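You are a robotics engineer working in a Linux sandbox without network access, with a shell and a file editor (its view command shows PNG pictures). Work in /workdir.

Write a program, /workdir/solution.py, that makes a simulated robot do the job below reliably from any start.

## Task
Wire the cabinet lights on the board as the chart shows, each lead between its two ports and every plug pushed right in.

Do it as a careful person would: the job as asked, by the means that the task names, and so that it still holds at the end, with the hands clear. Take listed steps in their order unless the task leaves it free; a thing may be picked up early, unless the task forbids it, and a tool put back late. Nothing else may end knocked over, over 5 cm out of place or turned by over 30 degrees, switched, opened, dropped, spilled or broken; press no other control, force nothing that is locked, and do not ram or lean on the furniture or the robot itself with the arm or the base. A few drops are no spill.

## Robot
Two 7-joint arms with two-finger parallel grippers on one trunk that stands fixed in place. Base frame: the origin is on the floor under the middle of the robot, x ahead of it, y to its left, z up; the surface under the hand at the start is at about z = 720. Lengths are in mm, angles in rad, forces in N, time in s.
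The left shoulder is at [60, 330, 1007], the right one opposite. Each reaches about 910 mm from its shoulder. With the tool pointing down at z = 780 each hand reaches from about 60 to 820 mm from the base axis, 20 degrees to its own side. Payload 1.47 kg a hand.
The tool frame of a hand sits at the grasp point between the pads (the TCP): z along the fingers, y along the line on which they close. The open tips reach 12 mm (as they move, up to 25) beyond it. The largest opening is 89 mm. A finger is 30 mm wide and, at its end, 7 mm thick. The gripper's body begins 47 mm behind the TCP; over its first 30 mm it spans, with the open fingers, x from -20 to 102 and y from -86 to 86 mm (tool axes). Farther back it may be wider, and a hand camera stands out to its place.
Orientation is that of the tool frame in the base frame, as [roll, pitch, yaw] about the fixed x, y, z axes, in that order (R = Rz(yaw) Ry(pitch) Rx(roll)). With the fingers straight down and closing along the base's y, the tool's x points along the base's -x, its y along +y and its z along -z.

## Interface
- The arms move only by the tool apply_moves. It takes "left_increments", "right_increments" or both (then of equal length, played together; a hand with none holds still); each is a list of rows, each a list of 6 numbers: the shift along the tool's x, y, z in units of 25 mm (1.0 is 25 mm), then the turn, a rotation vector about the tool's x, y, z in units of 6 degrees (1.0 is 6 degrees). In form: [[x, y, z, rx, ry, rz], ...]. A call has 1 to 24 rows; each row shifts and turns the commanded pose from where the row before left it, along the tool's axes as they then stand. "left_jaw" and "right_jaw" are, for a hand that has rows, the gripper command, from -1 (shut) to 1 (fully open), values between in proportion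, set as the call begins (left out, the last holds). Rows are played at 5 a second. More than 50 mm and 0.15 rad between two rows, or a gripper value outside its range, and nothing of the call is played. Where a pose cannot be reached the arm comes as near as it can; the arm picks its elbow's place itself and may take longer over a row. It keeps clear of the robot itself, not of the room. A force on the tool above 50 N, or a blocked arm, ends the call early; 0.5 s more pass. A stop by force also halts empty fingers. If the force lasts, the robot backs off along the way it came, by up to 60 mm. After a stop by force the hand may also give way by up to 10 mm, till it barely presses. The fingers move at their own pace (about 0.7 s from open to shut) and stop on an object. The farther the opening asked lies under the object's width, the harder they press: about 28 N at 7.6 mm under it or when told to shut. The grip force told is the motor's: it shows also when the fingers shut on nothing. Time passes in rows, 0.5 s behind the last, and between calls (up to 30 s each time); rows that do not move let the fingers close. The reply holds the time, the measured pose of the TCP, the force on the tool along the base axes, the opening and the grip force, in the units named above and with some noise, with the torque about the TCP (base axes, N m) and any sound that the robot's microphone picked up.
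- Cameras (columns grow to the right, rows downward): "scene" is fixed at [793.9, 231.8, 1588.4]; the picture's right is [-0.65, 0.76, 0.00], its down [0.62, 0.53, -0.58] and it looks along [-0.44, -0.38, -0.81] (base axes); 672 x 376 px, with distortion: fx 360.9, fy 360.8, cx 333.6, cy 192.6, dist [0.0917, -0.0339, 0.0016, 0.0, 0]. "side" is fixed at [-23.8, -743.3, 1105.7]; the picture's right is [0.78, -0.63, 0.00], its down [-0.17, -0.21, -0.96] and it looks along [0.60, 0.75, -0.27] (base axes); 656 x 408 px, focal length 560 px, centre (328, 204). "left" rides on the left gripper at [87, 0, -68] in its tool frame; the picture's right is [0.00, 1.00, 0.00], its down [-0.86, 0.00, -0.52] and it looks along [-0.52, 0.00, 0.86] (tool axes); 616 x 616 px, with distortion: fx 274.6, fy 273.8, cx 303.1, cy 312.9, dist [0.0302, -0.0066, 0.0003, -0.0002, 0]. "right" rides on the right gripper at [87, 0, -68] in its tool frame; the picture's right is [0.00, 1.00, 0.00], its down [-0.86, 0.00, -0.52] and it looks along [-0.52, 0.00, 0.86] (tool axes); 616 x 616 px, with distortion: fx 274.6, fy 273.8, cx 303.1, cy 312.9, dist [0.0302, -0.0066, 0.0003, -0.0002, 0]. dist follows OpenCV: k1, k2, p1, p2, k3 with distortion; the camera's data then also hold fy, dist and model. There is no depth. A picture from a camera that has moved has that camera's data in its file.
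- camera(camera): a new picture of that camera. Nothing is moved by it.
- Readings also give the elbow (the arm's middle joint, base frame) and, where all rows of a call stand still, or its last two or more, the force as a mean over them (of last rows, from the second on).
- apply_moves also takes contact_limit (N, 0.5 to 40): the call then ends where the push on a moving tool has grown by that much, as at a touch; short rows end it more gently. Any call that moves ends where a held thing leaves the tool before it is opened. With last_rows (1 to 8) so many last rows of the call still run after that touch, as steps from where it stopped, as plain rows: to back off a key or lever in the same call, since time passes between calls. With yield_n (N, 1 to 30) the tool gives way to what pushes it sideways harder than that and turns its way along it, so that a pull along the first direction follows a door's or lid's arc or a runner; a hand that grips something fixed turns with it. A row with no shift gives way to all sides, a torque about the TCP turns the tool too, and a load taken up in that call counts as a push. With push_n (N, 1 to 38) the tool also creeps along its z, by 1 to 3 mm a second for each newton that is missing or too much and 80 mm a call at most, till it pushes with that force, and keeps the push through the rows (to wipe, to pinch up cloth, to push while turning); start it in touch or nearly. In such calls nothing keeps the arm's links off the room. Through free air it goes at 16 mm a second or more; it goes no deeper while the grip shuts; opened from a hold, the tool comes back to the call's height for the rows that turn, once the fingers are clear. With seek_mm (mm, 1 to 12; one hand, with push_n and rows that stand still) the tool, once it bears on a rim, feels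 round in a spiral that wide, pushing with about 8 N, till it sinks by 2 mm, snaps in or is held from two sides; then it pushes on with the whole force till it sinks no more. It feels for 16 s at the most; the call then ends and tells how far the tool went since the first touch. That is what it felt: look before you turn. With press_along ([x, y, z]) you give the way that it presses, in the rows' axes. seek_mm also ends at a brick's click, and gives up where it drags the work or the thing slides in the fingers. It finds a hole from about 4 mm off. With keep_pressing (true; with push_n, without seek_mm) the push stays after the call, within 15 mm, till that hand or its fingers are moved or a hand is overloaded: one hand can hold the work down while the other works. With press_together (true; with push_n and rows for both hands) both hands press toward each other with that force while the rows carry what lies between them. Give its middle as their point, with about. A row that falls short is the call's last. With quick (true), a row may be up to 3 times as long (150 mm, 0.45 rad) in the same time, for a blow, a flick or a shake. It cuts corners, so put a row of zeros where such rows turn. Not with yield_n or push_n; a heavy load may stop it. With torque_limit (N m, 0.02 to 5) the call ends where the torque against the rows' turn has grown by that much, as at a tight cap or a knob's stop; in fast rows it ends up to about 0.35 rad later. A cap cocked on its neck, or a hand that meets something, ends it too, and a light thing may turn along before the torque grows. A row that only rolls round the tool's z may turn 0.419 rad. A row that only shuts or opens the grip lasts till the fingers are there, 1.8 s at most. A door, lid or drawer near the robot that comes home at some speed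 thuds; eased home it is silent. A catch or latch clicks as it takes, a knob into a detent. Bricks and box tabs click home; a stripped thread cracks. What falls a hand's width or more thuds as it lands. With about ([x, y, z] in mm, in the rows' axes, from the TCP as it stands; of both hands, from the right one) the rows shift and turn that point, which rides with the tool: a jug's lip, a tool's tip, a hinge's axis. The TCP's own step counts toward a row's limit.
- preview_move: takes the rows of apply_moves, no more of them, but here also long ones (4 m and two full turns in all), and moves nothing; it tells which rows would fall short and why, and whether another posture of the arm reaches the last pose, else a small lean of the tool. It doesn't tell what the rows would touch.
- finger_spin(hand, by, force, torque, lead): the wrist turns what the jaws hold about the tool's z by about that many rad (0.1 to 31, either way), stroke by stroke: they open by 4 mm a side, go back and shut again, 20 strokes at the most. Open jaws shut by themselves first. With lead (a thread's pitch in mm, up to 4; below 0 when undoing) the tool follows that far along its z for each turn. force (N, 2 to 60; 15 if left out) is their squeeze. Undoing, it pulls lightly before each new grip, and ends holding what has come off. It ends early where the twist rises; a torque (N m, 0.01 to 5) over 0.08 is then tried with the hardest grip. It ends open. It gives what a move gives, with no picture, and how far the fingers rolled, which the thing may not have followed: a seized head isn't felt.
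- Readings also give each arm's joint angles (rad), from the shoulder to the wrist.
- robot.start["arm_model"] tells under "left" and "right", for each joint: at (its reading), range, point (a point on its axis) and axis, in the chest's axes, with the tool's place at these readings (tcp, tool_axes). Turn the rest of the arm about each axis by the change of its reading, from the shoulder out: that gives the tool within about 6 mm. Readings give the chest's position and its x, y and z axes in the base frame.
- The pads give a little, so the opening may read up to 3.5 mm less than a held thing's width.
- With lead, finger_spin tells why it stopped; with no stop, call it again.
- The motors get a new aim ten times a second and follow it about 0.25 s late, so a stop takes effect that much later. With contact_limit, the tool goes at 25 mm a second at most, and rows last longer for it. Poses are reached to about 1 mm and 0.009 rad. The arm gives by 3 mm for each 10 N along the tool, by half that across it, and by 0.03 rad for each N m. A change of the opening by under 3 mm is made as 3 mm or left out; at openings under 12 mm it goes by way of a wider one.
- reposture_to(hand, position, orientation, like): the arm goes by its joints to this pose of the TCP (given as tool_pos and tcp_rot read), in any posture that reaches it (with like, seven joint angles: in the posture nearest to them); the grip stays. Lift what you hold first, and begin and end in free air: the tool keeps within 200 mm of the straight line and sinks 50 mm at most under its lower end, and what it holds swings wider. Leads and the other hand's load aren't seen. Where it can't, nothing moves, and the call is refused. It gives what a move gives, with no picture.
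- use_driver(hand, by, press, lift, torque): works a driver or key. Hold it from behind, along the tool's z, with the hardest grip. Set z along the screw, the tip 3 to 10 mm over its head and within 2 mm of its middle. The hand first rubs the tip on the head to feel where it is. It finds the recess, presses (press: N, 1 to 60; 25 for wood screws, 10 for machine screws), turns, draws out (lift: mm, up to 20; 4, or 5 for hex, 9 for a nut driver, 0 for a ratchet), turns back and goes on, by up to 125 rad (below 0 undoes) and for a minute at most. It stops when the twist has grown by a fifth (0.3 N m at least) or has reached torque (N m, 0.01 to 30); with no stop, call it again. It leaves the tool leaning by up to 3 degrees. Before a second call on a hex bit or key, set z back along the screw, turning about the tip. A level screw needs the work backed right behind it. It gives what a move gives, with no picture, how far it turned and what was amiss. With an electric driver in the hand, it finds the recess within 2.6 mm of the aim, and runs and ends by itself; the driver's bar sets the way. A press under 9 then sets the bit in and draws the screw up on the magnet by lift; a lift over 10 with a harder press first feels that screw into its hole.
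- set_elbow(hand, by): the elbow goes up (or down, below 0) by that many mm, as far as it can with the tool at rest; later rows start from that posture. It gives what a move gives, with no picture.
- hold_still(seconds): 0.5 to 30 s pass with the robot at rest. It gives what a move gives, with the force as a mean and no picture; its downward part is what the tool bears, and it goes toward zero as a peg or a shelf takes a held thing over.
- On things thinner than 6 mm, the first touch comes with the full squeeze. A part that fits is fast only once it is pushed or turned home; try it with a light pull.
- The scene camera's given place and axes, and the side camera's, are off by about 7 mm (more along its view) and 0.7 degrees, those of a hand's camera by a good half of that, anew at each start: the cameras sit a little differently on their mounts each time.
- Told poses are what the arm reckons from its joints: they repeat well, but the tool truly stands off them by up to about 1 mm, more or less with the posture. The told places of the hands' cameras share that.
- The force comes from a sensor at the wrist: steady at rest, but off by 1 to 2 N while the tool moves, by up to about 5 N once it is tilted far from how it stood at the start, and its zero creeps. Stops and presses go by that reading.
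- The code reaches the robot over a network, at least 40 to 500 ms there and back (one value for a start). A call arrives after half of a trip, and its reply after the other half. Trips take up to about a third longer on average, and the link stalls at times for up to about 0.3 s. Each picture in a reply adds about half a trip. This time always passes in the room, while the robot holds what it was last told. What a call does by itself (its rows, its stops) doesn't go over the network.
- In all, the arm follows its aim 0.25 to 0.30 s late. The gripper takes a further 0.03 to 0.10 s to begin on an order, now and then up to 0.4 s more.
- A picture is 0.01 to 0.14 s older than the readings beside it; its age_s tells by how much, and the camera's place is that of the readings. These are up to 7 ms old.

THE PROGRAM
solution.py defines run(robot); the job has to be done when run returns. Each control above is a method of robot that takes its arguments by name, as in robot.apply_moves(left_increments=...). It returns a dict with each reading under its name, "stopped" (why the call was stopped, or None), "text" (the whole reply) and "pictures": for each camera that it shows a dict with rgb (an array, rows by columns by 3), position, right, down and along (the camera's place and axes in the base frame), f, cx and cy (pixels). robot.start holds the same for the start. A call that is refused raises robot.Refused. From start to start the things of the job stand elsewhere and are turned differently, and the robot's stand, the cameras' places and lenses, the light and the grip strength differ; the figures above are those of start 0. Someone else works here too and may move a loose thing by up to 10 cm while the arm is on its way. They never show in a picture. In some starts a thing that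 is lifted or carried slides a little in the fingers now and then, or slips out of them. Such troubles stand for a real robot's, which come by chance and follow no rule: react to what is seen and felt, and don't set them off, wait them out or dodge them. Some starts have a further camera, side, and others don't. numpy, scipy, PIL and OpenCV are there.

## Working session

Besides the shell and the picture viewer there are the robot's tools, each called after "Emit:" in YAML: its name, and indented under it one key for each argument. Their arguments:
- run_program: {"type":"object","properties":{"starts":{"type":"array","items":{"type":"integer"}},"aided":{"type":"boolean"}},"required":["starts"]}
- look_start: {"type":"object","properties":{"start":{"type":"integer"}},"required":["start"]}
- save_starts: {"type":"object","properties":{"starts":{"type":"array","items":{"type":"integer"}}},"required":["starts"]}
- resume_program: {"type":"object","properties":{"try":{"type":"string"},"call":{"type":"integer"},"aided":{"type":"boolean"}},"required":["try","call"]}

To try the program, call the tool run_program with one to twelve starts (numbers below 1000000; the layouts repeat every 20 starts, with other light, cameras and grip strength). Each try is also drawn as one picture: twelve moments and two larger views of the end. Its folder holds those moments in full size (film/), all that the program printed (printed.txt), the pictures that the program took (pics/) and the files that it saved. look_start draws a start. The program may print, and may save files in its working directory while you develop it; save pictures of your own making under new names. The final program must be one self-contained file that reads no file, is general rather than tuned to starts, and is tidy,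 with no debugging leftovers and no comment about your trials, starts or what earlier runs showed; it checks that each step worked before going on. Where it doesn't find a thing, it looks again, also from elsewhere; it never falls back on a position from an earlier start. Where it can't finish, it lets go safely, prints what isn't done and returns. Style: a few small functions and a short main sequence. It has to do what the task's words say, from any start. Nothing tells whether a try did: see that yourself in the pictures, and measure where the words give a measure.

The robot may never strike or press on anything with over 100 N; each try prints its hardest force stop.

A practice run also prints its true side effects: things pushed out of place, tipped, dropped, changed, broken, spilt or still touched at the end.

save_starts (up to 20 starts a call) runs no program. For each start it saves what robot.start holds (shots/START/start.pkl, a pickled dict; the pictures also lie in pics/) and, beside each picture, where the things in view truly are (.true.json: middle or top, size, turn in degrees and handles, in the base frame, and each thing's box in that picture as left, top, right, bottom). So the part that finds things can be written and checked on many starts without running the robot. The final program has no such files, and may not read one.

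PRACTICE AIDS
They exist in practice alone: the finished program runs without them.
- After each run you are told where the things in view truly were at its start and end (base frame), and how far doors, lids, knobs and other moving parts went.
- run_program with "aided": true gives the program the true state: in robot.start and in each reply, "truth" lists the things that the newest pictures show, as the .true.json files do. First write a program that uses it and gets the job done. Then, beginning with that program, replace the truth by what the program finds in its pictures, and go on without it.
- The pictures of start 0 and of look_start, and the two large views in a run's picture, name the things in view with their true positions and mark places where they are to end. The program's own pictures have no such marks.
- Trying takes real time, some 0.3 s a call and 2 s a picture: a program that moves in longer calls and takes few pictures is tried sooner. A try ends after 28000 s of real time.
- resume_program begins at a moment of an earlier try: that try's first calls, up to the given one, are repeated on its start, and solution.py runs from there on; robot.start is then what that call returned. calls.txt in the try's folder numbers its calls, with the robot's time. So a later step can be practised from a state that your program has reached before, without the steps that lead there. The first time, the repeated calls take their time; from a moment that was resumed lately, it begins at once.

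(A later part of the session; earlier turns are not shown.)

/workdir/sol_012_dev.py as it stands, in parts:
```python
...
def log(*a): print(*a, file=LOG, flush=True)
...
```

View /workdir/v/a.png

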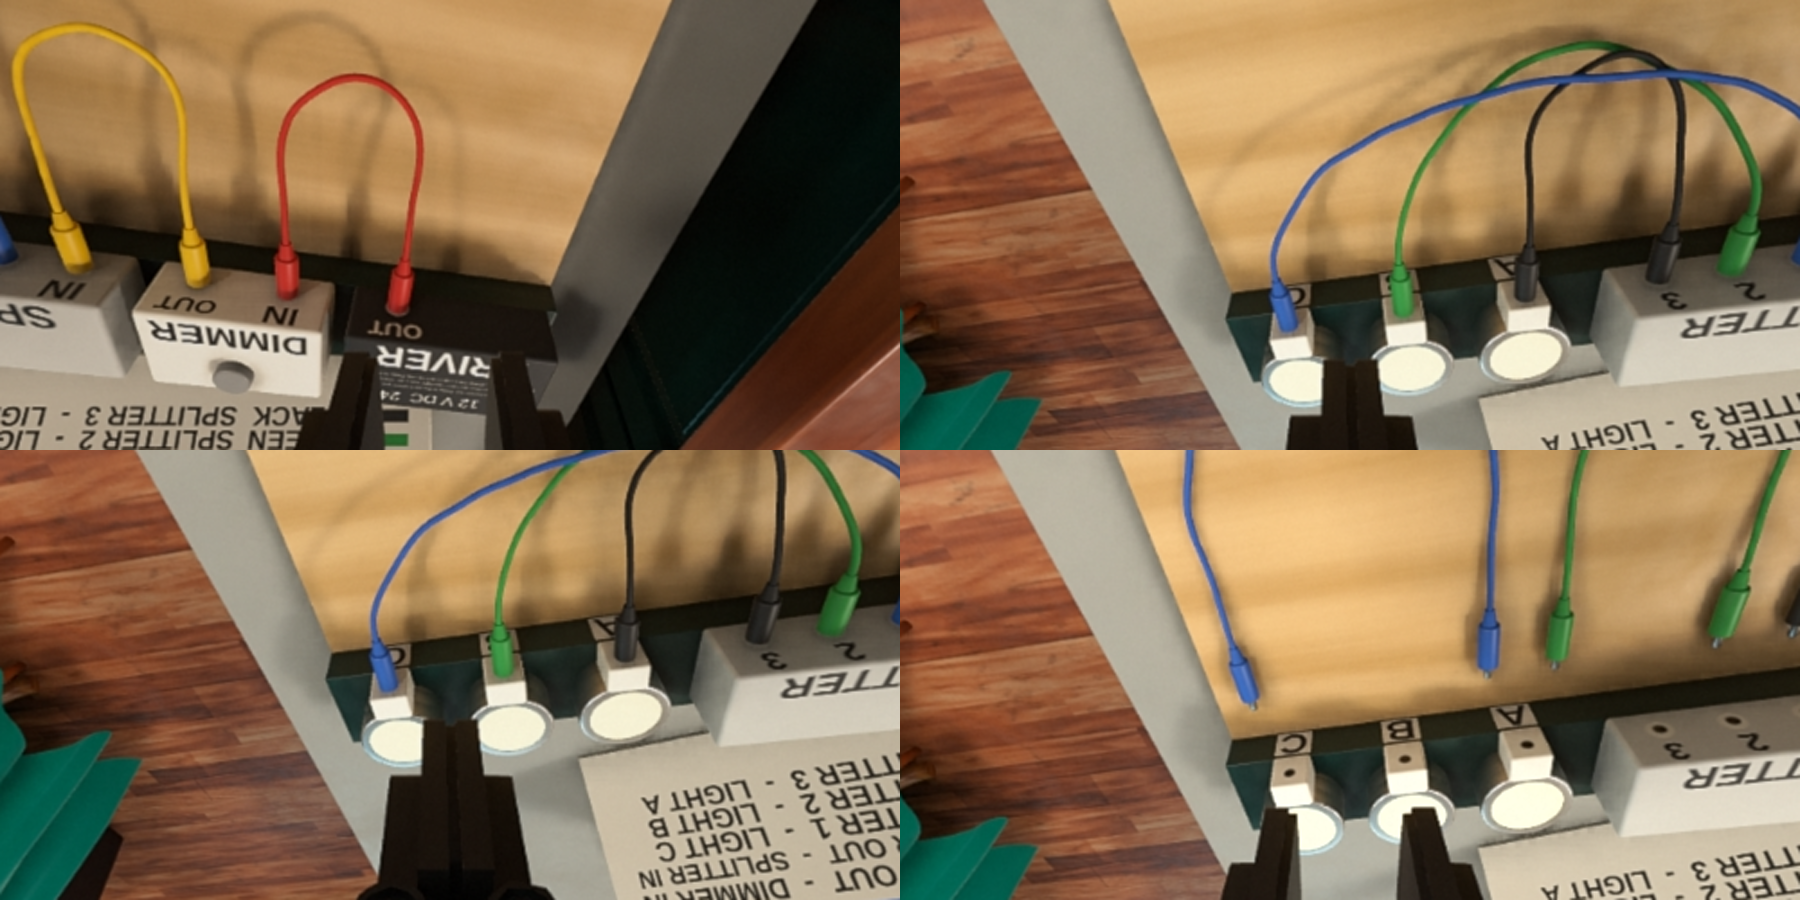

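Emit:
run_program:
  starts: [107,108,109,112,113,114,115,117,118,119,126,131]
  aided: true

```text
start 107: the program ran to its end; ended at 693 s after 579 calls; force stops 0; side effects: none; picture: runs/013_start107/film.png
truly, at the start (base frame, mm): red lead middle [504.0, 343.0, 735.0]; red plug middle [578.0, 373.0, 738.0], turned -93.0 degrees; red plug middle [575.0, 303.0, 738.0], turned -93.0 degrees; yellow lead middle [498.0, 233.0, 735.0]; yellow plug middle [572.0, 263.0, 738.0], turned -93.0 degrees; yellow plug middle [569.0, 193.0, 738.0], turned -93.0 degrees; blue lead middle [444.0, -155.0, 735.0]; blue plug middle [553.0, -86.0, 738.0], turned -93.0 degrees; blue plug middle [545.0, -236.0, 738.0], turned -93.0 degrees; green lead middle [469.0, 4.0, 735.0]; green plug middle [560.0, 44.0, 738.0], turned -93.0 degrees; green plug middle [556.0, -46.0, 738.0], turned -93.0 degrees; black lead middle [492.0, 123.0, 735.0]; black plug middle [566.0, 153.0, 738.0], turned -93.0 degrees; black plug middle [563.0, 84.0, 738.0], turned -93.0 degrees; lighting board middle [535.0, 70.0, 767.0], turned -93.0 degrees
truly, at the end (base frame, mm): red lead middle [532.0, 262.0, 769.0]; red plug middle [606.0, 292.0, 777.0], turned -93.0 degrees; red plug middle [603.0, 227.0, 777.0], turned -93.0 degrees; yellow lead middle [527.0, 149.0, 769.0]; yellow plug middle [601.0, 177.0, 777.0], turned -94.0 degrees; yellow plug middle [597.0, 114.0, 777.0], turned -93.0 degrees; blue lead middle [509.0, -66.0, 765.0]; blue plug middle [595.0, 75.0, 777.0], turned -92.0 degrees; blue plug middle [579.0, -216.0, 777.0], turned -94.0 degrees; green lead middle [511.0, -50.0, 760.0]; green plug middle [593.0, 37.0, 777.0], turned -92.0 degrees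; green plug middle [583.0, -144.0, 777.0], turned -94.0 degrees; black lead middle [518.0, -33.0, 764.0]; black plug middle [591.0, 0.0, 777.0], turned -94.0 degrees; black plug middle [587.0, -73.0, 777.0], turned -93.0 degrees; lighting board middle [534.0, 70.0, 767.0], turned -93.0 degrees
All leads are plugged in.

start 108: the program ran to its end; ended at 638 s after 580 calls; force stops 0; side effects: none; picture: runs/013_start108/film.png
truly, at the start (base frame, mm): red lead middle [485.0, 363.0, 735.0]; red plug middle [558.0, 397.0, 738.0], turned -90.0 degrees; red plug middle [558.0, 327.0, 738.0], turned -90.0 degrees; yellow lead middle [485.0, 253.0, 735.0]; yellow plug middle [557.0, 287.0, 738.0], turned -90.0 degrees; yellow plug middle [557.0, 217.0, 738.0], turned -90.0 degrees; blue lead middle [449.0, -137.0, 735.0]; blue plug middle [555.0, -63.0, 738.0], turned -90.0 degrees; blue plug middle [554.0, -213.0, 738.0], turned -90.0 degrees; green lead middle [466.0, 23.0, 735.0]; green plug middle [556.0, 67.0, 738.0], turned -90.0 degrees; green plug middle [555.0, -23.0, 738.0], turned -90.0 degrees; black lead middle [484.0, 143.0, 735.0]; black plug middle [557.0, 177.0, 738.0], turned -90.0 degrees; black plug middle [556.0, 107.0, 738.0], turned -90.0 degrees; lighting board middle [529.0, 92.0, 767.0], turned -90.0 degrees
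truly, at the end (base frame, mm): red lead middle [518.0, 285.0, 770.0]; red plug middle [591.0, 317.0, 777.0], turned -90.0 degrees; red plug middle [590.0, 252.0, 777.0], turned -90.0 degrees; yellow lead middle [517.0, 171.0, 769.0]; yellow plug middle [589.0, 202.0, 777.0], turned -91.0 degrees; yellow plug middle [590.0, 139.0, 777.0], turned -90.0 degrees; blue lead middle [510.0, -46.0, 764.0]; blue plug middle [589.0, 100.0, 777.0], turned -89.0 degrees; blue plug middle [588.0, -191.0, 777.0], turned -92.0 degrees; green lead middle [511.0, -28.0, 760.0]; green plug middle [589.0, 63.0, 777.0], turned -89.0 degrees; green plug middle [588.0, -120.0, 777.0], turned -91.0 degrees; black lead middle [518.0, -12.0, 764.0]; black plug middle [589.0, 25.0, 777.0], turned -91.0 degrees; black plug middle [589.0, -48.0, 777.0], turned -90.0 degrees; lighting board middle [528.0, 92.0, 767.0], turned -90.0 degrees
All leads are plugged in.

start 109: the program ran to its end; ended at 721 s after 576 calls; force stops 0; side effects: none; picture: runs/013_start109/film.png
truly, at the start (base frame, mm): red lead middle [430.0, 197.0, 735.0]; red plug middle [503.0, 232.0, 738.0], turned -90.0 degrees; red plug middle [503.0, 162.0, 738.0], turned -90.0 degrees; yellow lead middle [430.0, 87.0, 735.0]; yellow plug middle [503.0, 122.0, 738.0], turned -90.0 degrees; yellow plug middle [503.0, 52.0, 738.0], turned -90.0 degrees; blue lead middle [398.0, -303.0, 735.0]; blue plug middle [503.0, -229.0, 738.0], turned -90.0 degrees; blue plug middle [503.0, -378.0, 738.0], turned -90.0 degrees; green lead middle [414.0, -143.0, 735.0]; green plug middle [503.0, -98.0, 738.0], turned -90.0 degrees; green plug middle [503.0, -188.0, 738.0], turned -90.0 degrees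; black lead middle [431.0, -23.0, 735.0]; black plug middle [503.0, 12.0, 738.0], turned -90.0 degrees; black plug middle [503.0, -58.0, 738.0], turned -90.0 degrees; lighting board middle [476.0, -73.0, 767.0], turned -90.0 degrees
truly, at the end (base frame, mm): red lead middle [463.0, 119.0, 770.0]; red plug middle [536.0, 152.0, 777.0], turned -90.0 degrees; red plug middle [535.0, 87.0, 777.0], turned -90.0 degrees; yellow lead middle [464.0, 5.0, 769.0]; yellow plug middle [536.0, 37.0, 777.0], turned -90.0 degrees; yellow plug middle [536.0, -27.0, 777.0], turned -90.0 degrees; blue lead middle [458.0, -212.0, 764.0]; blue plug middle [536.0, -65.0, 777.0], turned -88.0 degrees; blue plug middle [537.0, -357.0, 777.0], turned -91.0 degrees; green lead middle [458.0, -195.0, 760.0]; green plug middle [535.0, -103.0, 777.0], turned -89.0 degrees; green plug middle [537.0, -285.0, 777.0], turned -91.0 degrees; black lead middle [466.0, -178.0, 764.0]; black plug middle [536.0, -141.0, 777.0], turned -90.0 degrees; black plug middle [536.0, -214.0, 777.0], turned -90.0 degrees; lighting board middle [475.0, -74.0, 767.0], turned -90.0 degrees
All leads are plugged in.

start 112: the program ran to its end; ended at 757 s after 582 calls; force stops 0; side effects: none; picture: runs/013_start112/film.png
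truly, at the start (base frame, mm): red lead middle [522.0, 287.0, 735.0]; red plug middle [593.0, 326.0, 738.0], turned -87.0 degrees; red plug middle [596.0, 256.0, 738.0], turned -87.0 degrees; yellow lead middle [528.0, 178.0, 735.0]; yellow plug middle [599.0, 216.0, 738.0], turned -87.0 degrees; yellow plug middle [602.0, 146.0, 738.0], turned -87.0 degrees; blue lead middle [516.0, -214.0, 735.0]; blue plug middle [618.0, -133.0, 738.0], turned -87.0 degrees; blue plug middle [626.0, -283.0, 738.0], turned -87.0 degrees; green lead middle [524.0, -53.0, 735.0]; green plug middle [611.0, -4.0, 738.0], turned -87.0 degrees; green plug middle [615.0, -93.0, 738.0], turned -87.0 degrees; black lead middle [534.0, 68.0, 735.0]; black plug middle [605.0, 106.0, 738.0], turned -87.0 degrees; black plug middle [608.0, 36.0, 738.0], turned -87.0 degrees; lighting board middle [582.0, 20.0, 767.0], turned -87.0 degrees
truly, at the end (base frame, mm): red lead middle [559.0, 211.0, 769.0]; red plug middle [630.0, 248.0, 777.0], turned -86.0 degrees; red plug middle [633.0, 183.0, 777.0], turned -87.0 degrees; yellow lead middle [566.0, 98.0, 769.0]; yellow plug middle [637.0, 133.0, 777.0], turned -87.0 degrees; yellow plug middle [640.0, 70.0, 777.0], turned -87.0 degrees; blue lead middle [571.0, -118.0, 764.0]; blue plug middle [642.0, 32.0, 777.0], turned -85.0 degrees; blue plug middle [657.0, -260.0, 777.0], turned -89.0 degrees; green lead middle [571.0, -101.0, 760.0]; green plug middle [644.0, -6.0, 777.0], turned -86.0 degrees; green plug middle [653.0, -188.0, 777.0], turned -88.0 degrees; black lead middle [576.0, -84.0, 764.0]; black plug middle [646.0, -44.0, 777.0], turned -87.0 degrees; black plug middle [649.0, -117.0, 777.0], turned -87.0 degrees; lighting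 board middle [581.0, 20.0, 767.0], turned -87.0 degrees
All leads are plugged in.

start 113: the program ran to its end; ended at 849 s after 586 calls; force stops 0; side effects: none; picture: runs/013_start113/film.png
truly, at the start (base frame, mm): red lead middle [445.0, 329.0, 735.0]; red plug middle [519.0, 360.0, 738.0], turned -92.0 degrees; red plug middle [516.0, 290.0, 738.0], turned -92.0 degrees; yellow lead middle [440.0, 219.0, 735.0]; yellow plug middle [514.0, 250.0, 738.0], turned -92.0 degrees; yellow plug middle [511.0, 181.0, 738.0], turned -92.0 degrees; blue lead middle [392.0, -170.0, 735.0]; blue plug middle [500.0, -99.0, 738.0], turned -92.0 degrees; blue plug middle [494.0, -249.0, 738.0], turned -92.0 degrees; green lead middle [414.0, -11.0, 735.0]; green plug middle [505.0, 31.0, 738.0], turned -92.0 degrees; green plug middle [502.0, -59.0, 738.0], turned -92.0 degrees; black lead middle [436.0, 109.0, 735.0]; black plug middle [510.0, 141.0, 738.0], turned -92.0 degrees; black plug middle [507.0, 71.0, 738.0], turned -92.0 degrees; lighting board middle [479.0, 57.0, 767.0], turned -92.0 degrees
truly, at the end (base frame, mm): red lead middle [475.0, 249.0, 769.0]; red plug middle [548.0, 279.0, 777.0], turned -93.0 degrees; red plug middle [546.0, 214.0, 777.0], turned -92.0 degrees; yellow lead middle [470.0, 136.0, 769.0]; yellow plug middle [543.0, 164.0, 777.0], turned -93.0 degrees; yellow plug middle [540.0, 101.0, 777.0], turned -92.0 degrees; blue lead middle [455.0, -80.0, 764.0]; blue plug middle [539.0, 63.0, 777.0], turned -91.0 degrees; blue plug middle [528.0, -229.0, 777.0], turned -94.0 degrees; green lead middle [457.0, -63.0, 760.0]; green plug middle [538.0, 25.0, 777.0], turned -91.0 degrees; green plug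 middle [531.0, -157.0, 777.0], turned -93.0 degrees; black lead middle [464.0, -47.0, 764.0]; black plug middle [537.0, -13.0, 777.0], turned -93.0 degrees; black plug middle [534.0, -86.0, 777.0], turned -92.0 degrees; lighting board middle [478.0, 57.0, 767.0], turned -92.0 degrees
All leads are plugged in.

start 114: the program ran to its end; ended at 628 s after 572 calls; force stops 0; side effects: none; picture: runs/013_start114/film.png
truly, at the start (base frame, mm): red lead middle [482.0, 194.0, 735.0]; red plug middle [554.0, 230.0, 738.0], turned -89.0 degrees; red plug middle [556.0, 160.0, 738.0], turned -89.0 degrees; yellow lead middle [485.0, 84.0, 735.0]; yellow plug middle [556.0, 120.0, 738.0], turned -89.0 degrees; yellow plug middle [558.0, 50.0, 738.0], turned -89.0 degrees; blue lead middle [459.0, -307.0, 735.0]; blue plug middle [563.0, -230.0, 738.0], turned -89.0 degrees; blue plug middle [566.0, -380.0, 738.0], turned -89.0 degrees; green lead middle [472.0, -146.0, 735.0]; green plug middle [561.0, -100.0, 738.0], turned -89.0 degrees; green plug middle [562.0, -190.0, 738.0], turned -89.0 degrees; black lead middle [487.0, -26.0, 735.0]; black plug middle [558.0, 10.0, 738.0], turned -89.0 degrees; black plug middle [560.0, -60.0, 738.0], turned -89.0 degrees; lighting board middle [533.0, -75.0, 767.0], turned -89.0 degrees
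truly, at the end (base frame, mm): red lead middle [518.0, 117.0, 770.0]; red plug middle [589.0, 151.0, 777.0], turned -89.0 degrees; red plug middle [590.0, 86.0, 777.0], turned -89.0 degrees; yellow lead middle [519.0, 3.0, 769.0]; yellow plug middle [591.0, 36.0, 777.0], turned -89.0 degrees; yellow plug middle [592.0, -27.0, 777.0], turned -89.0 degrees; blue lead middle [517.0, -214.0, 765.0]; blue plug middle [592.0, -66.0, 777.0], turned -87.0 degrees; blue plug middle [599.0, -358.0, 777.0], turned -90.0 degrees; green lead middle [518.0, -197.0, 760.0]; green plug middle [593.0, -104.0, 777.0], turned -88.0 degrees; green plug middle [598.0, -286.0, 777.0], turned -90.0 degrees; black lead middle [525.0, -180.0, 764.0]; black plug middle [595.0, -141.0, 777.0], turned -90.0 degrees; black plug middle [596.0, -214.0, 777.0], turned -89.0 degrees; lighting board middle [532.0, -75.0, 767.0], turned -89.0 degrees
All leads are plugged in.

start 115: the program ran to its end; ended at 623 s after 585 calls; force stops 0; side effects: none; picture: runs/013_start115/film.png
truly, at the start (base frame, mm): red lead middle [526.0, 290.0, 735.0]; red plug middle [598.0, 325.0, 738.0], turned -89.0 degrees; red plug middle [599.0, 255.0, 738.0], turned -89.0 degrees; yellow lead middle [527.0, 180.0, 735.0]; yellow plug middle [599.0, 215.0, 738.0], turned -89.0 degrees; yellow plug middle [600.0, 145.0, 738.0], turned -89.0 degrees; blue lead middle [499.0, -211.0, 735.0]; blue plug middle [603.0, -135.0, 738.0], turned -89.0 degrees; blue plug middle [605.0, -285.0, 738.0], turned -89.0 degrees; green lead middle [513.0, -51.0, 735.0]; green plug middle [602.0, -5.0, 738.0], turned -89.0 degrees; green plug middle [603.0, -95.0, 738.0], turned -89.0 degrees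; black lead middle [528.0, 70.0, 735.0]; black plug middle [600.0, 105.0, 738.0], turned -89.0 degrees; black plug middle [601.0, 35.0, 738.0], turned -89.0 degrees; lighting board middle [574.0, 20.0, 767.0], turned -89.0 degrees
truly, at the end (base frame, mm): red lead middle [560.0, 212.0, 769.0]; red plug middle [631.0, 246.0, 777.0], turned -90.0 degrees; red plug middle [632.0, 181.0, 777.0], turned -89.0 degrees; yellow lead middle [561.0, 98.0, 769.0]; yellow plug middle [633.0, 131.0, 777.0], turned -90.0 degrees; yellow plug middle [634.0, 68.0, 777.0], turned -89.0 degrees; blue lead middle [560.0, -118.0, 761.0]; blue plug middle [635.0, 29.0, 777.0], turned -88.0 degrees; blue plug middle [638.0, -263.0, 777.0], turned -91.0 degrees; green lead middle [560.0, -100.0, 757.0]; green plug middle [635.0, -9.0, 777.0], turned -88.0 degrees; green plug middle [637.0, -191.0, 777.0], turned -91.0 degrees; black lead middle [564.0, -84.0, 768.0]; black plug middle [636.0, -46.0, 777.0], turned -90.0 degrees; black plug middle [635.0, -119.0, 777.0], turned -89.0 degrees; lighting board middle [574.0, 20.0, 767.0], turned -89.0 degrees
All leads are plugged in.

start 117: the program ran to its end; ended at 639 s after 568 calls; force stops 0; side effects: none; picture: runs/013_start117/film.png
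truly, at the start (base frame, mm): red lead middle [444.0, 263.0, 735.0]; red plug middle [517.0, 295.0, 738.0], turned -92.0 degrees; red plug middle [515.0, 225.0, 738.0], turned -92.0 degrees; yellow lead middle [440.0, 153.0, 735.0]; yellow plug middle [514.0, 185.0, 738.0], turned -92.0 degrees; yellow plug middle [512.0, 115.0, 738.0], turned -92.0 degrees; blue lead middle [395.0, -237.0, 735.0]; blue plug middle [503.0, -165.0, 738.0], turned -92.0 degrees; blue plug middle [499.0, -315.0, 738.0], turned -92.0 degrees; green lead middle [416.0, -77.0, 735.0]; green plug middle [507.0, -35.0, 738.0], turned -92.0 degrees; green plug middle [504.0, -125.0, 738.0], turned -92.0 degrees; black lead middle [437.0, 42.0, 735.0]; black plug middle [510.0, 75.0, 738.0], turned -92.0 degrees; black plug middle [508.0, 5.0, 738.0], turned -92.0 degrees; lighting board middle [481.0, -9.0, 767.0], turned -92.0 degrees
truly, at the end (base frame, mm): red lead middle [474.0, 184.0, 769.0]; red plug middle [547.0, 214.0, 777.0], turned -92.0 degrees; red plug middle [545.0, 149.0, 777.0], turned -92.0 degrees; yellow lead middle [471.0, 70.0, 769.0]; yellow plug middle [544.0, 99.0, 777.0], turned -92.0 degrees; yellow plug middle [542.0, 36.0, 777.0], turned -91.0 degrees; blue lead middle [458.0, -146.0, 765.0]; blue plug middle [541.0, -2.0, 777.0], turned -90.0 degrees; blue plug middle [532.0, -294.0, 777.0], turned -93.0 degrees; green lead middle [460.0, -129.0, 761.0]; green plug middle [540.0, -40.0, 777.0], turned -91.0 degrees; green plug middle [535.0, -222.0, 777.0], turned -93.0 degrees; black lead middle [467.0, -113.0, 765.0]; black plug middle [539.0, -78.0, 777.0], turned -92.0 degrees; black plug middle [537.0, -151.0, 777.0], turned -92.0 degrees; lighting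 board middle [480.0, -9.0, 767.0], turned -92.0 degrees
All leads are plugged in.

start 118: the program ran to its end; ended at 693 s after 565 calls; force stops 0; side effects: none; picture: runs/013_start118/film.png
truly, at the start (base frame, mm): red lead middle [501.0, 307.0, 735.0]; red plug middle [573.0, 343.0, 738.0], turned -89.0 degrees; red plug middle [575.0, 273.0, 738.0], turned -89.0 degrees; yellow lead middle [503.0, 197.0, 735.0]; yellow plug middle [575.0, 233.0, 738.0], turned -89.0 degrees; yellow plug middle [576.0, 163.0, 738.0], turned -89.0 degrees; blue lead middle [477.0, -194.0, 735.0]; blue plug middle [581.0, -117.0, 738.0], turned -89.0 degrees; blue plug middle [584.0, -267.0, 738.0], turned -89.0 degrees; green lead middle [490.0, -33.0, 735.0]; green plug middle [579.0, 13.0, 738.0], turned -89.0 degrees; green plug middle [580.0, -77.0, 738.0], turned -89.0 degrees; black lead middle [505.0, 87.0, 735.0]; black plug middle [577.0, 123.0, 738.0], turned -89.0 degrees; black plug middle [578.0, 53.0, 738.0], turned -89.0 degrees; lighting board middle [551.0, 37.0, 767.0], turned -89.0 degrees
truly, at the end (base frame, mm): red lead middle [536.0, 230.0, 767.0]; red plug middle [608.0, 264.0, 776.0], turned -91.0 degrees; red plug middle [609.0, 199.0, 777.0], turned -89.0 degrees; yellow lead middle [538.0, 116.0, 769.0]; yellow plug middle [610.0, 149.0, 777.0], turned -90.0 degrees; yellow plug middle [610.0, 85.0, 777.0], turned -89.0 degrees; blue lead middle [535.0, -101.0, 765.0]; blue plug middle [611.0, 47.0, 777.0], turned -87.0 degrees; blue plug middle [616.0, -245.0, 777.0], turned -90.0 degrees; green lead middle [536.0, -84.0, 760.0]; green plug middle [611.0, 9.0, 777.0], turned -88.0 degrees; green plug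 middle [615.0, -173.0, 777.0], turned -90.0 degrees; black lead middle [542.0, -67.0, 764.0]; black plug middle [612.0, -28.0, 777.0], turned -90.0 degrees; black plug middle [613.0, -101.0, 777.0], turned -89.0 degrees; lighting board middle [550.0, 38.0, 767.0], turned -89.0 degrees
All leads are plugged in.

start 119: the program ran to its end; ended at 608 s after 574 calls; force stops 0; side effects: none; picture: runs/013_start119/film.png
truly, at the start (base frame, mm): red lead middle [509.0, 288.0, 735.0]; red plug middle [582.0, 322.0, 738.0], turned -91.0 degrees; red plug middle [581.0, 252.0, 738.0], turned -91.0 degrees; yellow lead middle [508.0, 178.0, 735.0]; yellow plug middle [581.0, 212.0, 738.0], turned -91.0 degrees; yellow plug middle [580.0, 142.0, 738.0], turned -91.0 degrees; blue lead middle [470.0, -212.0, 735.0]; blue plug middle [576.0, -138.0, 738.0], turned -91.0 degrees; blue plug middle [574.0, -288.0, 738.0], turned -91.0 degrees; green lead middle [488.0, -52.0, 735.0]; green plug middle [578.0, -8.0, 738.0], turned -91.0 degrees; green plug middle [577.0, -98.0, 738.0], turned -91.0 degrees; black lead middle [507.0, 68.0, 735.0]; black plug middle [580.0, 102.0, 738.0], turned -91.0 degrees; black plug middle [579.0, 32.0, 738.0], turned -91.0 degrees; lighting board middle [551.0, 17.0, 767.0], turned -91.0 degrees
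truly, at the end (base frame, mm): red lead middle [542.0, 210.0, 770.0]; red plug middle [615.0, 242.0, 777.0], turned -91.0 degrees; red plug middle [614.0, 176.0, 777.0], turned -91.0 degrees; yellow lead middle [540.0, 96.0, 769.0]; yellow plug middle [612.0, 127.0, 777.0], turned -91.0 degrees; yellow plug middle [611.0, 63.0, 777.0], turned -90.0 degrees; blue lead middle [532.0, -120.0, 765.0]; blue plug middle [612.0, 25.0, 777.0], turned -90.0 degrees; blue plug middle [608.0, -267.0, 777.0], turned -93.0 degrees; green lead middle [533.0, -103.0, 760.0]; green plug middle [611.0, -13.0, 777.0], turned -89.0 degrees; green plug middle [609.0, -195.0, 777.0], turned -92.0 degrees; black lead middle [539.0, -87.0, 764.0]; black plug middle [610.0, -51.0, 777.0], turned -91.0 degrees; black plug middle [610.0, -124.0, 777.0], turned -91.0 degrees; lighting board middle [551.0, 17.0, 767.0], turned -91.0 degrees
All leads are plugged in.

start 126: the program ran to its end; ended at 801 s after 626 calls; force stops 0; side effects: none; picture: runs/013_start126/film.png
truly, at the start (base frame, mm): red lead middle [598.0, 324.0, 735.0]; red plug middle [672.0, 356.0, 738.0], turned -92.0 degrees; red plug middle [669.0, 286.0, 738.0], turned -92.0 degrees; yellow lead middle [594.0, 214.0, 735.0]; yellow plug middle [668.0, 246.0, 738.0], turned -92.0 degrees; yellow plug middle [665.0, 176.0, 738.0], turned -92.0 degrees; blue lead middle [546.0, -175.0, 735.0]; blue plug middle [655.0, -104.0, 738.0], turned -92.0 degrees; blue plug middle [649.0, -253.0, 738.0], turned -92.0 degrees; green lead middle [568.0, -15.0, 735.0]; green plug middle [659.0, 26.0, 738.0], turned -92.0 degrees; green plug middle [656.0, -64.0, 738.0], turned -92.0 degrees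; black lead middle [590.0, 104.0, 735.0]; black plug middle [663.0, 136.0, 738.0], turned -92.0 degrees; black plug middle [661.0, 66.0, 738.0], turned -92.0 degrees; lighting board middle [633.0, 52.0, 767.0], turned -92.0 degrees
truly, at the end (base frame, mm): red lead middle [628.0, 244.0, 768.0]; red plug middle [702.0, 275.0, 777.0], turned -92.0 degrees; red plug middle [698.0, 209.0, 778.0], turned -89.0 degrees; yellow lead middle [621.0, 147.0, 749.0]; yellow plug middle [673.0, 234.0, 738.0], turned -49.0 degrees; yellow plug middle [695.0, 97.0, 777.0], turned -93.0 degrees; blue lead middle [611.0, -84.0, 761.0]; blue plug middle [694.0, 59.0, 777.0], turned -91.0 degrees; blue plug middle [682.0, -233.0, 777.0], turned -94.0 degrees; green lead middle [612.0, -68.0, 758.0]; green plug middle [692.0, 21.0, 777.0], turned -91.0 degrees; green plug middle [685.0, -161.0, 777.0], turned -94.0 degrees; black lead middle [617.0, -51.0, 768.0]; black plug middle [691.0, -17.0, 777.0], turned -93.0 degrees; black plug middle [688.0, -90.0, 777.0], turned -92.0 degrees; lighting board middle [632.0, 52.0, 767.0], turned -92.0 degrees
carry: the yellow plug is no longer where it was
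carry: the yellow plug is no longer where it was
carry: the yellow plug is no longer where it was
carry: the yellow plug is no longer where it was
carry: the plug was not gripped well
carry: the plug was not gripped well
carry: the plug was not gripped well
carry: the yellow plug is no longer where it was
Not done: yellow in DIMMER OUT

start 131: the program ran to its end; ended at 889 s after 883 calls; force stops 0; side effects: none; picture: runs/013_start131/film.png
truly, at the start (base frame, mm): red lead middle [597.0, 363.0, 735.0]; red plug middle [669.0, 398.0, 738.0], turned -89.0 degrees; red plug middle [670.0, 328.0, 738.0], turned -89.0 degrees; yellow lead middle [598.0, 253.0, 735.0]; yellow plug middle [670.0, 288.0, 738.0], turned -89.0 degrees; yellow plug middle [671.0, 218.0, 738.0], turned -89.0 degrees; blue lead middle [570.0, -138.0, 735.0]; blue plug middle [675.0, -62.0, 738.0], turned -89.0 degrees; blue plug middle [677.0, -212.0, 738.0], turned -89.0 degrees; green lead middle [584.0, 22.0, 735.0]; green plug middle [673.0, 68.0, 738.0], turned -89.0 degrees; green plug middle [674.0, -22.0, 738.0], turned -89.0 degrees; black lead middle [600.0, 142.0, 735.0]; black plug middle [672.0, 178.0, 738.0], turned -89.0 degrees; black plug middle [673.0, 108.0, 738.0], turned -89.0 degrees; lighting board middle [646.0, 93.0, 767.0], turned -89.0 degrees
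truly, at the end (base frame, mm): red lead middle [638.0, 280.0, 769.0]; red plug middle [708.0, 317.0, 777.0], turned -87.0 degrees; red plug middle [713.0, 252.0, 777.0], turned -87.0 degrees; yellow lead middle [645.0, 166.0, 769.0]; yellow plug middle [715.0, 202.0, 777.0], turned -87.0 degrees; yellow plug middle [719.0, 139.0, 777.0], turned -86.0 degrees; blue lead middle [654.0, -49.0, 760.0]; blue plug middle [722.0, 101.0, 777.0], turned -84.0 degrees; blue plug middle [740.0, -190.0, 777.0], turned -89.0 degrees; green lead middle [653.0, -33.0, 757.0]; green plug middle [723.0, 63.0, 776.0], turned -85.0 degrees; green plug middle [734.0, -119.0, 776.0], turned -88.0 degrees; black lead middle [604.0, 113.0, 745.0]; black plug middle [663.0, 105.0, 738.0], turned -120.0 degrees; black plug middle [679.0, 118.0, 741.0], turned -66.0 degrees; lighting board middle [662.0, 89.0, 767.0], turned -87.0 degrees
carry: the plug did not snap into LIGHT A
carry: the black plug is no longer where it was
carry: the black plug is no longer where it was
carry: the black plug is no longer where it was
carry: neither hand can carry the plug there
carry: neither hand can carry the plug there
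carry: neither hand can carry the plug there
carry: neither hand can carry the plug there
carry: the plug did not snap into SPLITTER 1
carry: the yellow plug is no longer where it was
carry: neither hand can carry the plug there
carry: neither hand can carry the plug there
carry: neither hand can carry the plug there
carry: neither hand can carry the plug there
carry: neither hand can carry the plug there
carry: neither hand can carry the plug there
carry: neither hand can carry the plug there
carry: neither hand can carry the plug there
Not done: black in LIGHT A, black in SPLITTER 3
```

```bash
cd /workdir && python brief.py runs/013_* | cut -c1-170 | grep -v "^    dq" ; python summ.py runs/013_start126 runs/013_start131 | cut -c1-230
```

```text
013_start107 10/2/3 18/4/7 12/3/4 20/5/5 18/4/7 21/4/4 19/3/6 20/3/7 11/2/5 10/1/4 | elbow 89 557 1129 
013_start108 13/2/5 19/2/6 19/3/6 18/5/5 15/3/5 13/4/4 15/4/5 13/2/6 15/2/6 15/2/5 | elbow 70 562 1125 
013_start109 10/1/3 20/3/4 21/2/7 10/3/2 11/4/3 14/3/3 19/4/5 23/3/5 17/4/5 9/2/5 | elbow 37 601 1110 
013_start112 17/3/5 22/3/7 16/3/7 18/5/5 21/6/6 8/3/3 21/3/6 19/3/5 14/2/4 22/3/5 | elbow 113 524 1109 
013_start113 21/3/9 11/2/4 21/2/8 9/2/3 18/3/5 11/2/4 18/3/6 19/2/6 22/2/5 19/2/6 | elbow 47 554 1166 
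013_start114 12/2/5 21/3/8 23/3/6 18/6/5 11/5/2 12/2/4 14/3/5 9/5/2 23/4/7 21/3/6 | elbow 82 556 1110 
013_start115 22/3/7 18/3/7 14/3/5 20/4/5 22/4/5 12/3/4 17/3/5 18/2/6 22/2/6 11/1/4 | elbow 114 533 1114 
013_start117 16/1/8 12/2/4 16/3/3 8/4/5 12/3/3 12/3/4 16/3/4 10/2/5 12/3/4 17/3/5 | elbow 62 516 1178 
013_start118 20/2/6 9/1/3 15/2/4 17/4/5 13/3/4 16/4/4 10/2/3 12/3/5 17/2/6 17/3/6 | elbow 103 535 1137 
013_start119 18/2/6 11/3/5 9/2/4 12/8/4 19/4/5 22/5/6 7/3/4 19/4/7 11/2/4 18/4/6 | elbow 107 529 1133 
013_start126 14/2/6 11/2/4 9/2/2 10/4/3 19/4/4 21/6/6 16/3/6 18/3/6 15/2/6 | elbow 170 540 1074 
013_start131 22/3/6 14/3/5 15/5/3! 12/3/4 35/8/6! 19/6/4 11/2/2 16/3/6 10/2/5 16/3/6 | elbow 163 559 1027 
== runs/013_start126
blue LIGHT C: R7/0 at [41.1 -305.1] -0 push ok Fx-14 Fy2 Fz-6
blue: R7/0 at [41.7 -154.2] 0
green LIGHT B: R7/0 at [41.6 -114.8] 0 push ok Fx-11 Fy2 Fz-4
black LIGHT A: R7/0 at [41.3 15.] 0 push ok Fx-9 Fy2 Fz-2
black SPLITTER 3: L7/-12 at [10.9 22.8] 58 push ok Fx-10 Fy4 Fz-3
green SPLITTER 2: L7/0 at [41.2 -22.2] 33 push ok Fx-19 Fy4 Fz-4
blue SPLITTER 1: R7/24 at [34.5 -251.2] -15 push ok Fx-21 Fy6 Fz-6
yellow SPLITTER IN: L7/0 at [41.6 125.] 0 push ok Fx-16 Fy3 Fz-6
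yellow DIMMER OUT: L7/0 !! line_up Trouble('the yellow plug is no longer where it was')
yellow DIMMER OUT: L7/0 !! line_up Trouble('the yellow plug is no longer where it was')
yellow DIMMER OUT: L7/0 !! line_up Trouble('the yellow plug is no longer where it was')
yellow DIMMER OUT: L7/0 !! line_up Trouble('the yellow plug is no longer where it was')
red DIMMER IN: L7/0 at [41.4 235.1] 0 push ok Fx-18 Fy3 Fz-6
red DRIVER OUT: L7/0 at [40.9 307.4] 42 push ok Fx-15 Fy2 Fz-6
yellow DIMMER OUT: L7/0 at [42.8 197.3] 41 {#580 stopped in row 3 (left hand): the force on the tool changed by as much as was asked; the c} !! pick_up Trouble('the plug was not gripped well')
yellow DIMMER OUT: L7/0 at [42.1 197.4] 43 {#594 stopped in row 3 (left hand): the force on the tool changed by as much as was asked; the c} !! pick_up Trouble('the plug was not gripped well')
yellow DIMMER OUT: L7/0 at [42.7 195.9] 42 {#608 stopped in row 4 (left hand): the force on the tool changed by as much as was asked; the c} !! pick_up Trouble('the plug was not gripped well')
yellow DIMMER OUT: L7/0 !! line_up Trouble('the yellow plug is no longer where it was')
elbow x 170 |y| 540 z 1074
== runs/013_start131
blue LIGHT C: R7/0 at [41.2 -305.1] -0 push ok Fx-22 Fy-3 Fz-6
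blue: R7/0 at [41.6 -154.4] 0
green LIGHT B: R7/0 at [41.6 -115.] 1 push ok Fx-14 Fy-3 Fz-5
black LIGHT A: L7/-24 at [40.7 15.] 1 push FAIL Fx-15 Fy-5 Fz-3 !! plug_in Trouble('the plug did not snap into LIGHT A') {#276 stopped in row 3 (left hand): the force on the tool changed by as much as was asked; the c}
black LIGHT A: L7/-24 !! line_up Trouble('the black plug is no longer where it was')
black LIGHT A: L7/-24 !! line_up Trouble('the black plug is no longer where it was')
black LIGHT A: L7/-24 !! line_up Trouble('the black plug is no longer where it was')
black SPLITTER 3: !! plan_grip Trouble('neither hand can carry the plug there') !! line_up Trouble('neither hand can carry the plug there')
black SPLITTER 3: !! plan_grip Trouble('neither hand can carry the plug there') !! line_up Trouble('neither hand can carry the plug there')
black SPLITTER 3: !! plan_grip Trouble('neither hand can carry the plug there') !! line_up Trouble('neither hand can carry the plug there')
black SPLITTER 3: !! plan_grip Trouble('neither hand can carry the plug there') !! line_up Trouble('neither hand can carry the plug there')
green SPLITTER 2: L7/0 at [40.9 -22.2] 33 push ok Fx-12 Fy-3 Fz-4
blue SPLITTER 1: R15/24 at [35.1 -250.9] -19 push FAIL Fx-35 Fy8 Fz-6 !! plug_in Trouble('the plug did not snap into SPLITTER 1')
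blue SPLITTER 1: R15/24 at [16.5 -247.3] -28 push ok Fx-19 Fy-6 Fz-4
yellow SPLITTER IN: L7/0 at [41.7 125.] 0 push ok Fx-11 Fy-2 Fz2
yellow DIMMER OUT: L7/0 !! line_up Trouble('the yellow plug is no longer where it was')
yellow DIMMER OUT: L7/0 at [41.2 197.] 43 push ok Fx-16 Fy-3 Fz-6
red DIMMER IN: L7/0 at [41.8 234.8] 0 push ok Fx-10 Fy-2 Fz-5
red DRIVER OUT: L7/0 at [41.2 307.1] 42 push ok Fx-16 Fy-3 Fz-6
black LIGHT A: !! plan_grip Trouble('neither hand can carry the plug there') !! line_up Trouble('neither hand can carry the plug there')
black LIGHT A: !! plan_grip Trouble('neither hand can carry the plug there') !! line_up Trouble('neither hand can carry the plug there')
black LIGHT A: !! plan_grip Trouble('neither hand can carry the plug there') !! line_up Trouble('neither hand can carry the plug there')
black LIGHT A: !! plan_grip Trouble('neither hand can carry the plug there') !! line_up Trouble('neither hand can carry the plug there')
black SPLITTER 3: !! plan_grip Trouble('neither hand can carry the plug there') !! line_up Trouble('neither hand can carry the plug there')
black SPLITTER 3: !! plan_grip Trouble('neither hand can carry the plug there') !! line_up Trouble('neither hand can carry the plug there')
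black SPLITTER 3: !! plan_grip Trouble('neither hand can carry the plug there') !! line_up Trouble('neither hand can carry the plug there')
black SPLITTER 3: !! plan_grip Trouble('neither hand can carry the plug there') !! line_up Trouble('neither hand can carry the plug there')
elbow x 163 |y| 559 z 1027
```

```bash
cd /workdir && cat > seg.sh <<'EOF'
#!/bin/bash
# seg.sh RUN "start pattern" occurrence nlines
awk -v p="$2" -v k="$3" -v n="$4" 'index($0,p)==1{c++} c>=k&&m<n{print;m++}' runs/$1/log.txt | sed -E 's/ board \[.*\)\] / /; s/  +/ /g; s/\[ /[/g' | grep -v "^>> \(track\|plan\|overview\|line_up\|choose\)\|<< track\| preview " | cut -c1-${W:-150}
EOF
chmod +x seg.sh; ./seg.sh 013_start126 ">> carry yellow DIMMER OUT" 1 20; echo; ./seg.sh 013_start131 ">> carry black LIGHT A" 1 82 | grep -v "s app r" | sed -n '5,60p'
```

```text
>> carry yellow DIMMER OUT
#437 559s app l [54.9 46.5 880.2] F [-0.6 0.3 -0.3] g 24.0 [-0.2 0.9 1. 1.3 -0.8 1.2 -2.4] [314 345 1162]
#438 561s rep l [-40.2 230.3 950.2] F [-0.7 -0.3 -0.2] g 24.0 [-1.1 0.5 1.4 1.9 -0.6 1. -2.5] [171 436 1262]
#439 563s app r [-120.6 -147.8 880.1] F [-0.7 0.1 -0.8] g 0.0 [-0.5 0.5 1.1 1.9 -0.5 1.1 -2.3] [233 -373 1246]
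#440 564s rep r [-39.8 -230.6 950.3] F [-0.3 -0.1 -0.3] g 0.0 [-0.7 0.4 1.1 1.9 -0.5 1. -2.3] [183 -374 1274]
#442 shot 65 l red(29,304,738;-0,90) red(29,234,738;-0,90) yel(32,187,738;44,90) yel(62,46,777;-0,90) blu(62,8,777;1,91) blu(60,-284,777;-2,91) gre(61
#444 shot 66 r red(29,304,738;-0,90) red(29,234,738;-0,90) yel(32,187,738;44,90) yel(62,46,777;-0,90) blu(62,8,777;1,91) blu(60,-284,777;-2,91) gre(61
<< choose_plug [38.8 196. 738.3] 44
<< plan_grip left pitch 7 roll 0
#446 571s app l [24.3 180.6 833.4] F [-0.1 -0.2 -0.1] g 24.0 [-0.5 0.8 0.9 1.6 -0.8 1. -1.7] [281 399 1193]
#448 shot 67 l red(29,304,738;-0,90) red(29,234,738;-0,90) yel(32,187,738;44,90) yel(62,46,777;-0,90) blu(62,8,777;1,91) blu(60,-284,777;-2,91) gre(61
!! line_up Trouble('the yellow plug is no longer where it was')
!! carry Trouble('the yellow plug is no longer where it was')

#231 shot 43 l red(27,305,738;0,90) red(27,235,738;0,90) yel(27,195,738;0,90) yel(27,125,738;0,90) blu(22,-247,738;-15,90) blu(60,-284,777;0,91) gre(2
#233 shot 44 r red(27,305,738;0,90) red(27,235,738;0,90) yel(27,195,738;0,90) yel(27,125,738;0,90) blu(22,-247,738;-15,90) blu(60,-284,777;0,91) gre(2
<< choose_plug [42.2 15.6 738.3] -1
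<< plan_grip left pitch 7 roll -24
#235 256s app l [20.3 15.6 833.7] F [-0.6 -0.3 -0.2] g 24.0 [-0.3 0.9 1. 1.5 -0.9 1.1 -2.3] [312 367 1162]
#237 shot 45 l red(27,305,738;0,90) red(27,235,738;0,90) yel(27,195,738;0,90) yel(27,125,738;0,90) blu(22,-247,738;-15,90) blu(60,-284,777;0,91) gre(2
<< line_up [40.7 15. 738.3] 1
>> pick_up
#238 259s app l [18.8 13.8 773.1] F [-0.7 -0.1 -0.3] g 24.0 [-0.3 1. 0.9 1.5 -1. 1. -2.2] [324 361 1137]
#239 261s app l [18.9 15.3 759.2] F [-0.3 -0.4 0. ] g 24.0 [-0.3 1. 0.9 1.5 -1. 0.9 -2.2] [327 361 1131]
#240 262s app l [18.8 15.3 759.2] F [-0.6 -0.4 0.2] g 12.4 [-0.3 1. 0.9 1.5 -1. 0.9 -2.2] [327 361 1133]
#241 263s app l [19.4 15. 826.4] F [-0.6 -0.4 -0.3] g 12.4 [-0.3 0.9 1. 1.5 -0.9 1.1 -2.3] [314 364 1158]
>> plug_in LIGHT A
#242 266s app l [21.2 -132.1 823.6] F [0. -0.3 -0.1] g 12.4 [-0.2 1.1 1. 1.4 -0.8 0.8 -2.3] [340 342 1106]
#243 267s app l [32.1 -130.7 795.1] F [-0.2 -0.3 -0.3] g 12.4 [-0.2 1.2 1. 1.3 -0.9 0.8 -2.3] [347 337 1085]
>> hold_board LIGHT A
#255 shot 46 l red(27,305,738;0,90) red(27,235,738;0,90) yel(26,195,738;0,90) yel(26,125,738;0,90) blu(21,-247,738;-15,90) blu(60,-285,777;0,91) gre(2
#256 284s app l [41.6 -131.6 796.1] F [-0.2 -0.4 -0.2] g 12.4 [-0.2 1.2 1. 1.2 -0.8 0.8 -2.3] [349 329 1077]
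>> push_home
#257 285s app l [44.1 -131.6 796.5] F [-2.4 0. 0.1] g 12.4 [-0.1 1.2 1. 1.2 -0.8 0.8 -2.3] [350 327 1076]
#258 286s app l [45.4 -131.5 796.6] F [-6.3 1.9 1.4] g 12.4 [-0.1 1.2 1. 1.2 -0.8 0.8 -2.3] [350 325 1074]
#259 287s app l [46.9 -131.6 796.6] F [-9.3 1.9 0.9] g 12.4 [-0.1 1.3 1. 1.2 -0.8 0.8 -2.3] [349 324 1073]
#260 288s app l [47.2 -131.6 796.7] F [-10.8 2.6 0.8] g 12.4 [-0.1 1.3 1. 1.2 -0.8 0.9 -2.3] [350 322 1073]
#261 289s app l [48. -131.5 796.9] F [-14.2 3.2 1.9] g 12.4 [-0.1 1.3 1. 1.2 -0.8 0.9 -2.4] [350 321 1071]
#262 290s app l [48.5 -131.3 797. ] F [-15. 1.2 0.1] g 12.4 [-0.1 1.3 1. 1.2 -0.8 0.9 -2.4] [351 319 1071]
#263 291s app l [50.6 -132. 796.9] F [-13.6 1.6 -0.8] g 12.4 [-0.1 1.3 1. 1.2 -0.8 0.9 -2.4] [351 318 1070]
#264 291s app l [53.5 -131.8 796.9] F [-11.2 -0.9 -2.4] g 12.4 [-0.1 1.3 1. 1.1 -0.8 0.9 -2.4] [351 316 1067]
#265 292s app l [53.6 -131.8 797. ] F [-13.6 0.1 -1.4] g 12.4 [-0.1 1.3 1. 1.1 -0.8 0.9 -2.4] [351 316 1067]
#266 293s app l [59.1 -131.5 797. ] F [-7.6 -2.5 -3.2] g 12.4 [-0.1 1.3 1. 1.1 -0.8 0.9 -2.4] [352 313 1064]
#267 294s app l [61.8 -131.8 796.8] F [-9.5 -0.6 -1.2] g 12.4 [-0.1 1.3 1. 1.1 -0.8 0.9 -2.4] [352 309 1062]
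#268 295s app l [61.7 -131.7 796.6] F [-3.1 -3.8 -3.1] g 12.4 [-0.1 1.3 1. 1.1 -0.8 0.9 -2.4] [352 311 1063]
#269 296s app l [61.6 -131.8 796.4] F [-0.4 -5. -2.7] g 12.4 [-0.1 1.3 1. 1.1 -0.8 0.9 -2.4] [352 313 1064]
#270 297s app l [61.6 -131.8 796.5] F [-2. -2.8 -2. ] g 12.4 [-0.1 1.3 1. 1.1 -0.8 0.9 -2.4] [351 312 1063]
<< push_home False
#271 300s app l [33.6 -129.7 797.8] F [0. -0.2 0. ] g 12.4 [-0.2 1.2 1. 1.3 -0.8 0.8 -2.3] [347 334 1086]
!! plug_in Trouble('the plug did not snap into LIGHT A')
#273 304s app l [33.9 -130.1 825.5] F [-0.1 -0.3 -0.5] g 12.4 [-0.2 1.2 1. 1.3 -0.8 0.8 -2.3] [343 336 1098]
>> lay_down
#274 306s app l [18.7 14.7 826. ] F [-0.2 -0.3 0. ] g 12.4 [-0.3 0.9 0.9 1.5 -0.9 1.1 -2.3] [313 365 1160]
#275 307s app l [19. 13.8 771.2] F [-0.4 -0.3 0.8] g 12.4 [-0.3 1. 0.9 1.5 -1. 1. -2.2] [326 361 1137]
#276 308s app l [18.8 14.5 771. ] F [-0.4 -0.1 0.6] g 12.4 [-0.3 1. 0.9 1.5 -1. 1. -2.2] [326 360 1136] stopped in row 3 (left hand): the force on the
#277 310s app l [18.9 14.5 771. ] F [-0.1 -0.2 0.1] g 24.0 [-0.3 1. 0.9 1.5 -1. 1. -2.2] [326 360 1136]
!! carry Trouble('the plug did not snap into LIGHT A')
>> carry black LIGHT A
#278 311s app l [18.4 14.9 879. ] F [-0.1 -0.3 -0.4] g 24.0 [-0.3 0.8 1. 1.5 -0.8 1.1 -2.3] [300 359 1179]
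#279 313s rep l [-39.6 230.3 950.1] F [-0.1 -0.3 -0.2] g 24.0 [-1.2 0.5 1.4 1.9 -0.6 1. -2.5] [166 444 1261]
#281 317s rep r [-39.7 -229.8 950. ] F [0. 0. 0.2] g 0.0 [-0.7 0.8 1.4 1.7 -0.9 1.3 -2.1] [259 -420 1209]
#283 shot 47 l red(27,303,738;1,90) red(29,233,738;1,90) yel(30,193,738;1,90) yel(32,123,738;1,90) blu(37,-248,738;-17,90) blu(76,-285,777;2,91) gre(3
#285 shot 48 r red(27,303,738;1,90) red(29,233,738;1,90) yel(30,193,738;1,90) yel(32,123,738;1,90) blu(37,-248,738;-17,90) blu(76,-285,777;2,91) gre(3
<< choose_plug [31.8 28.6 738.3] -5
```

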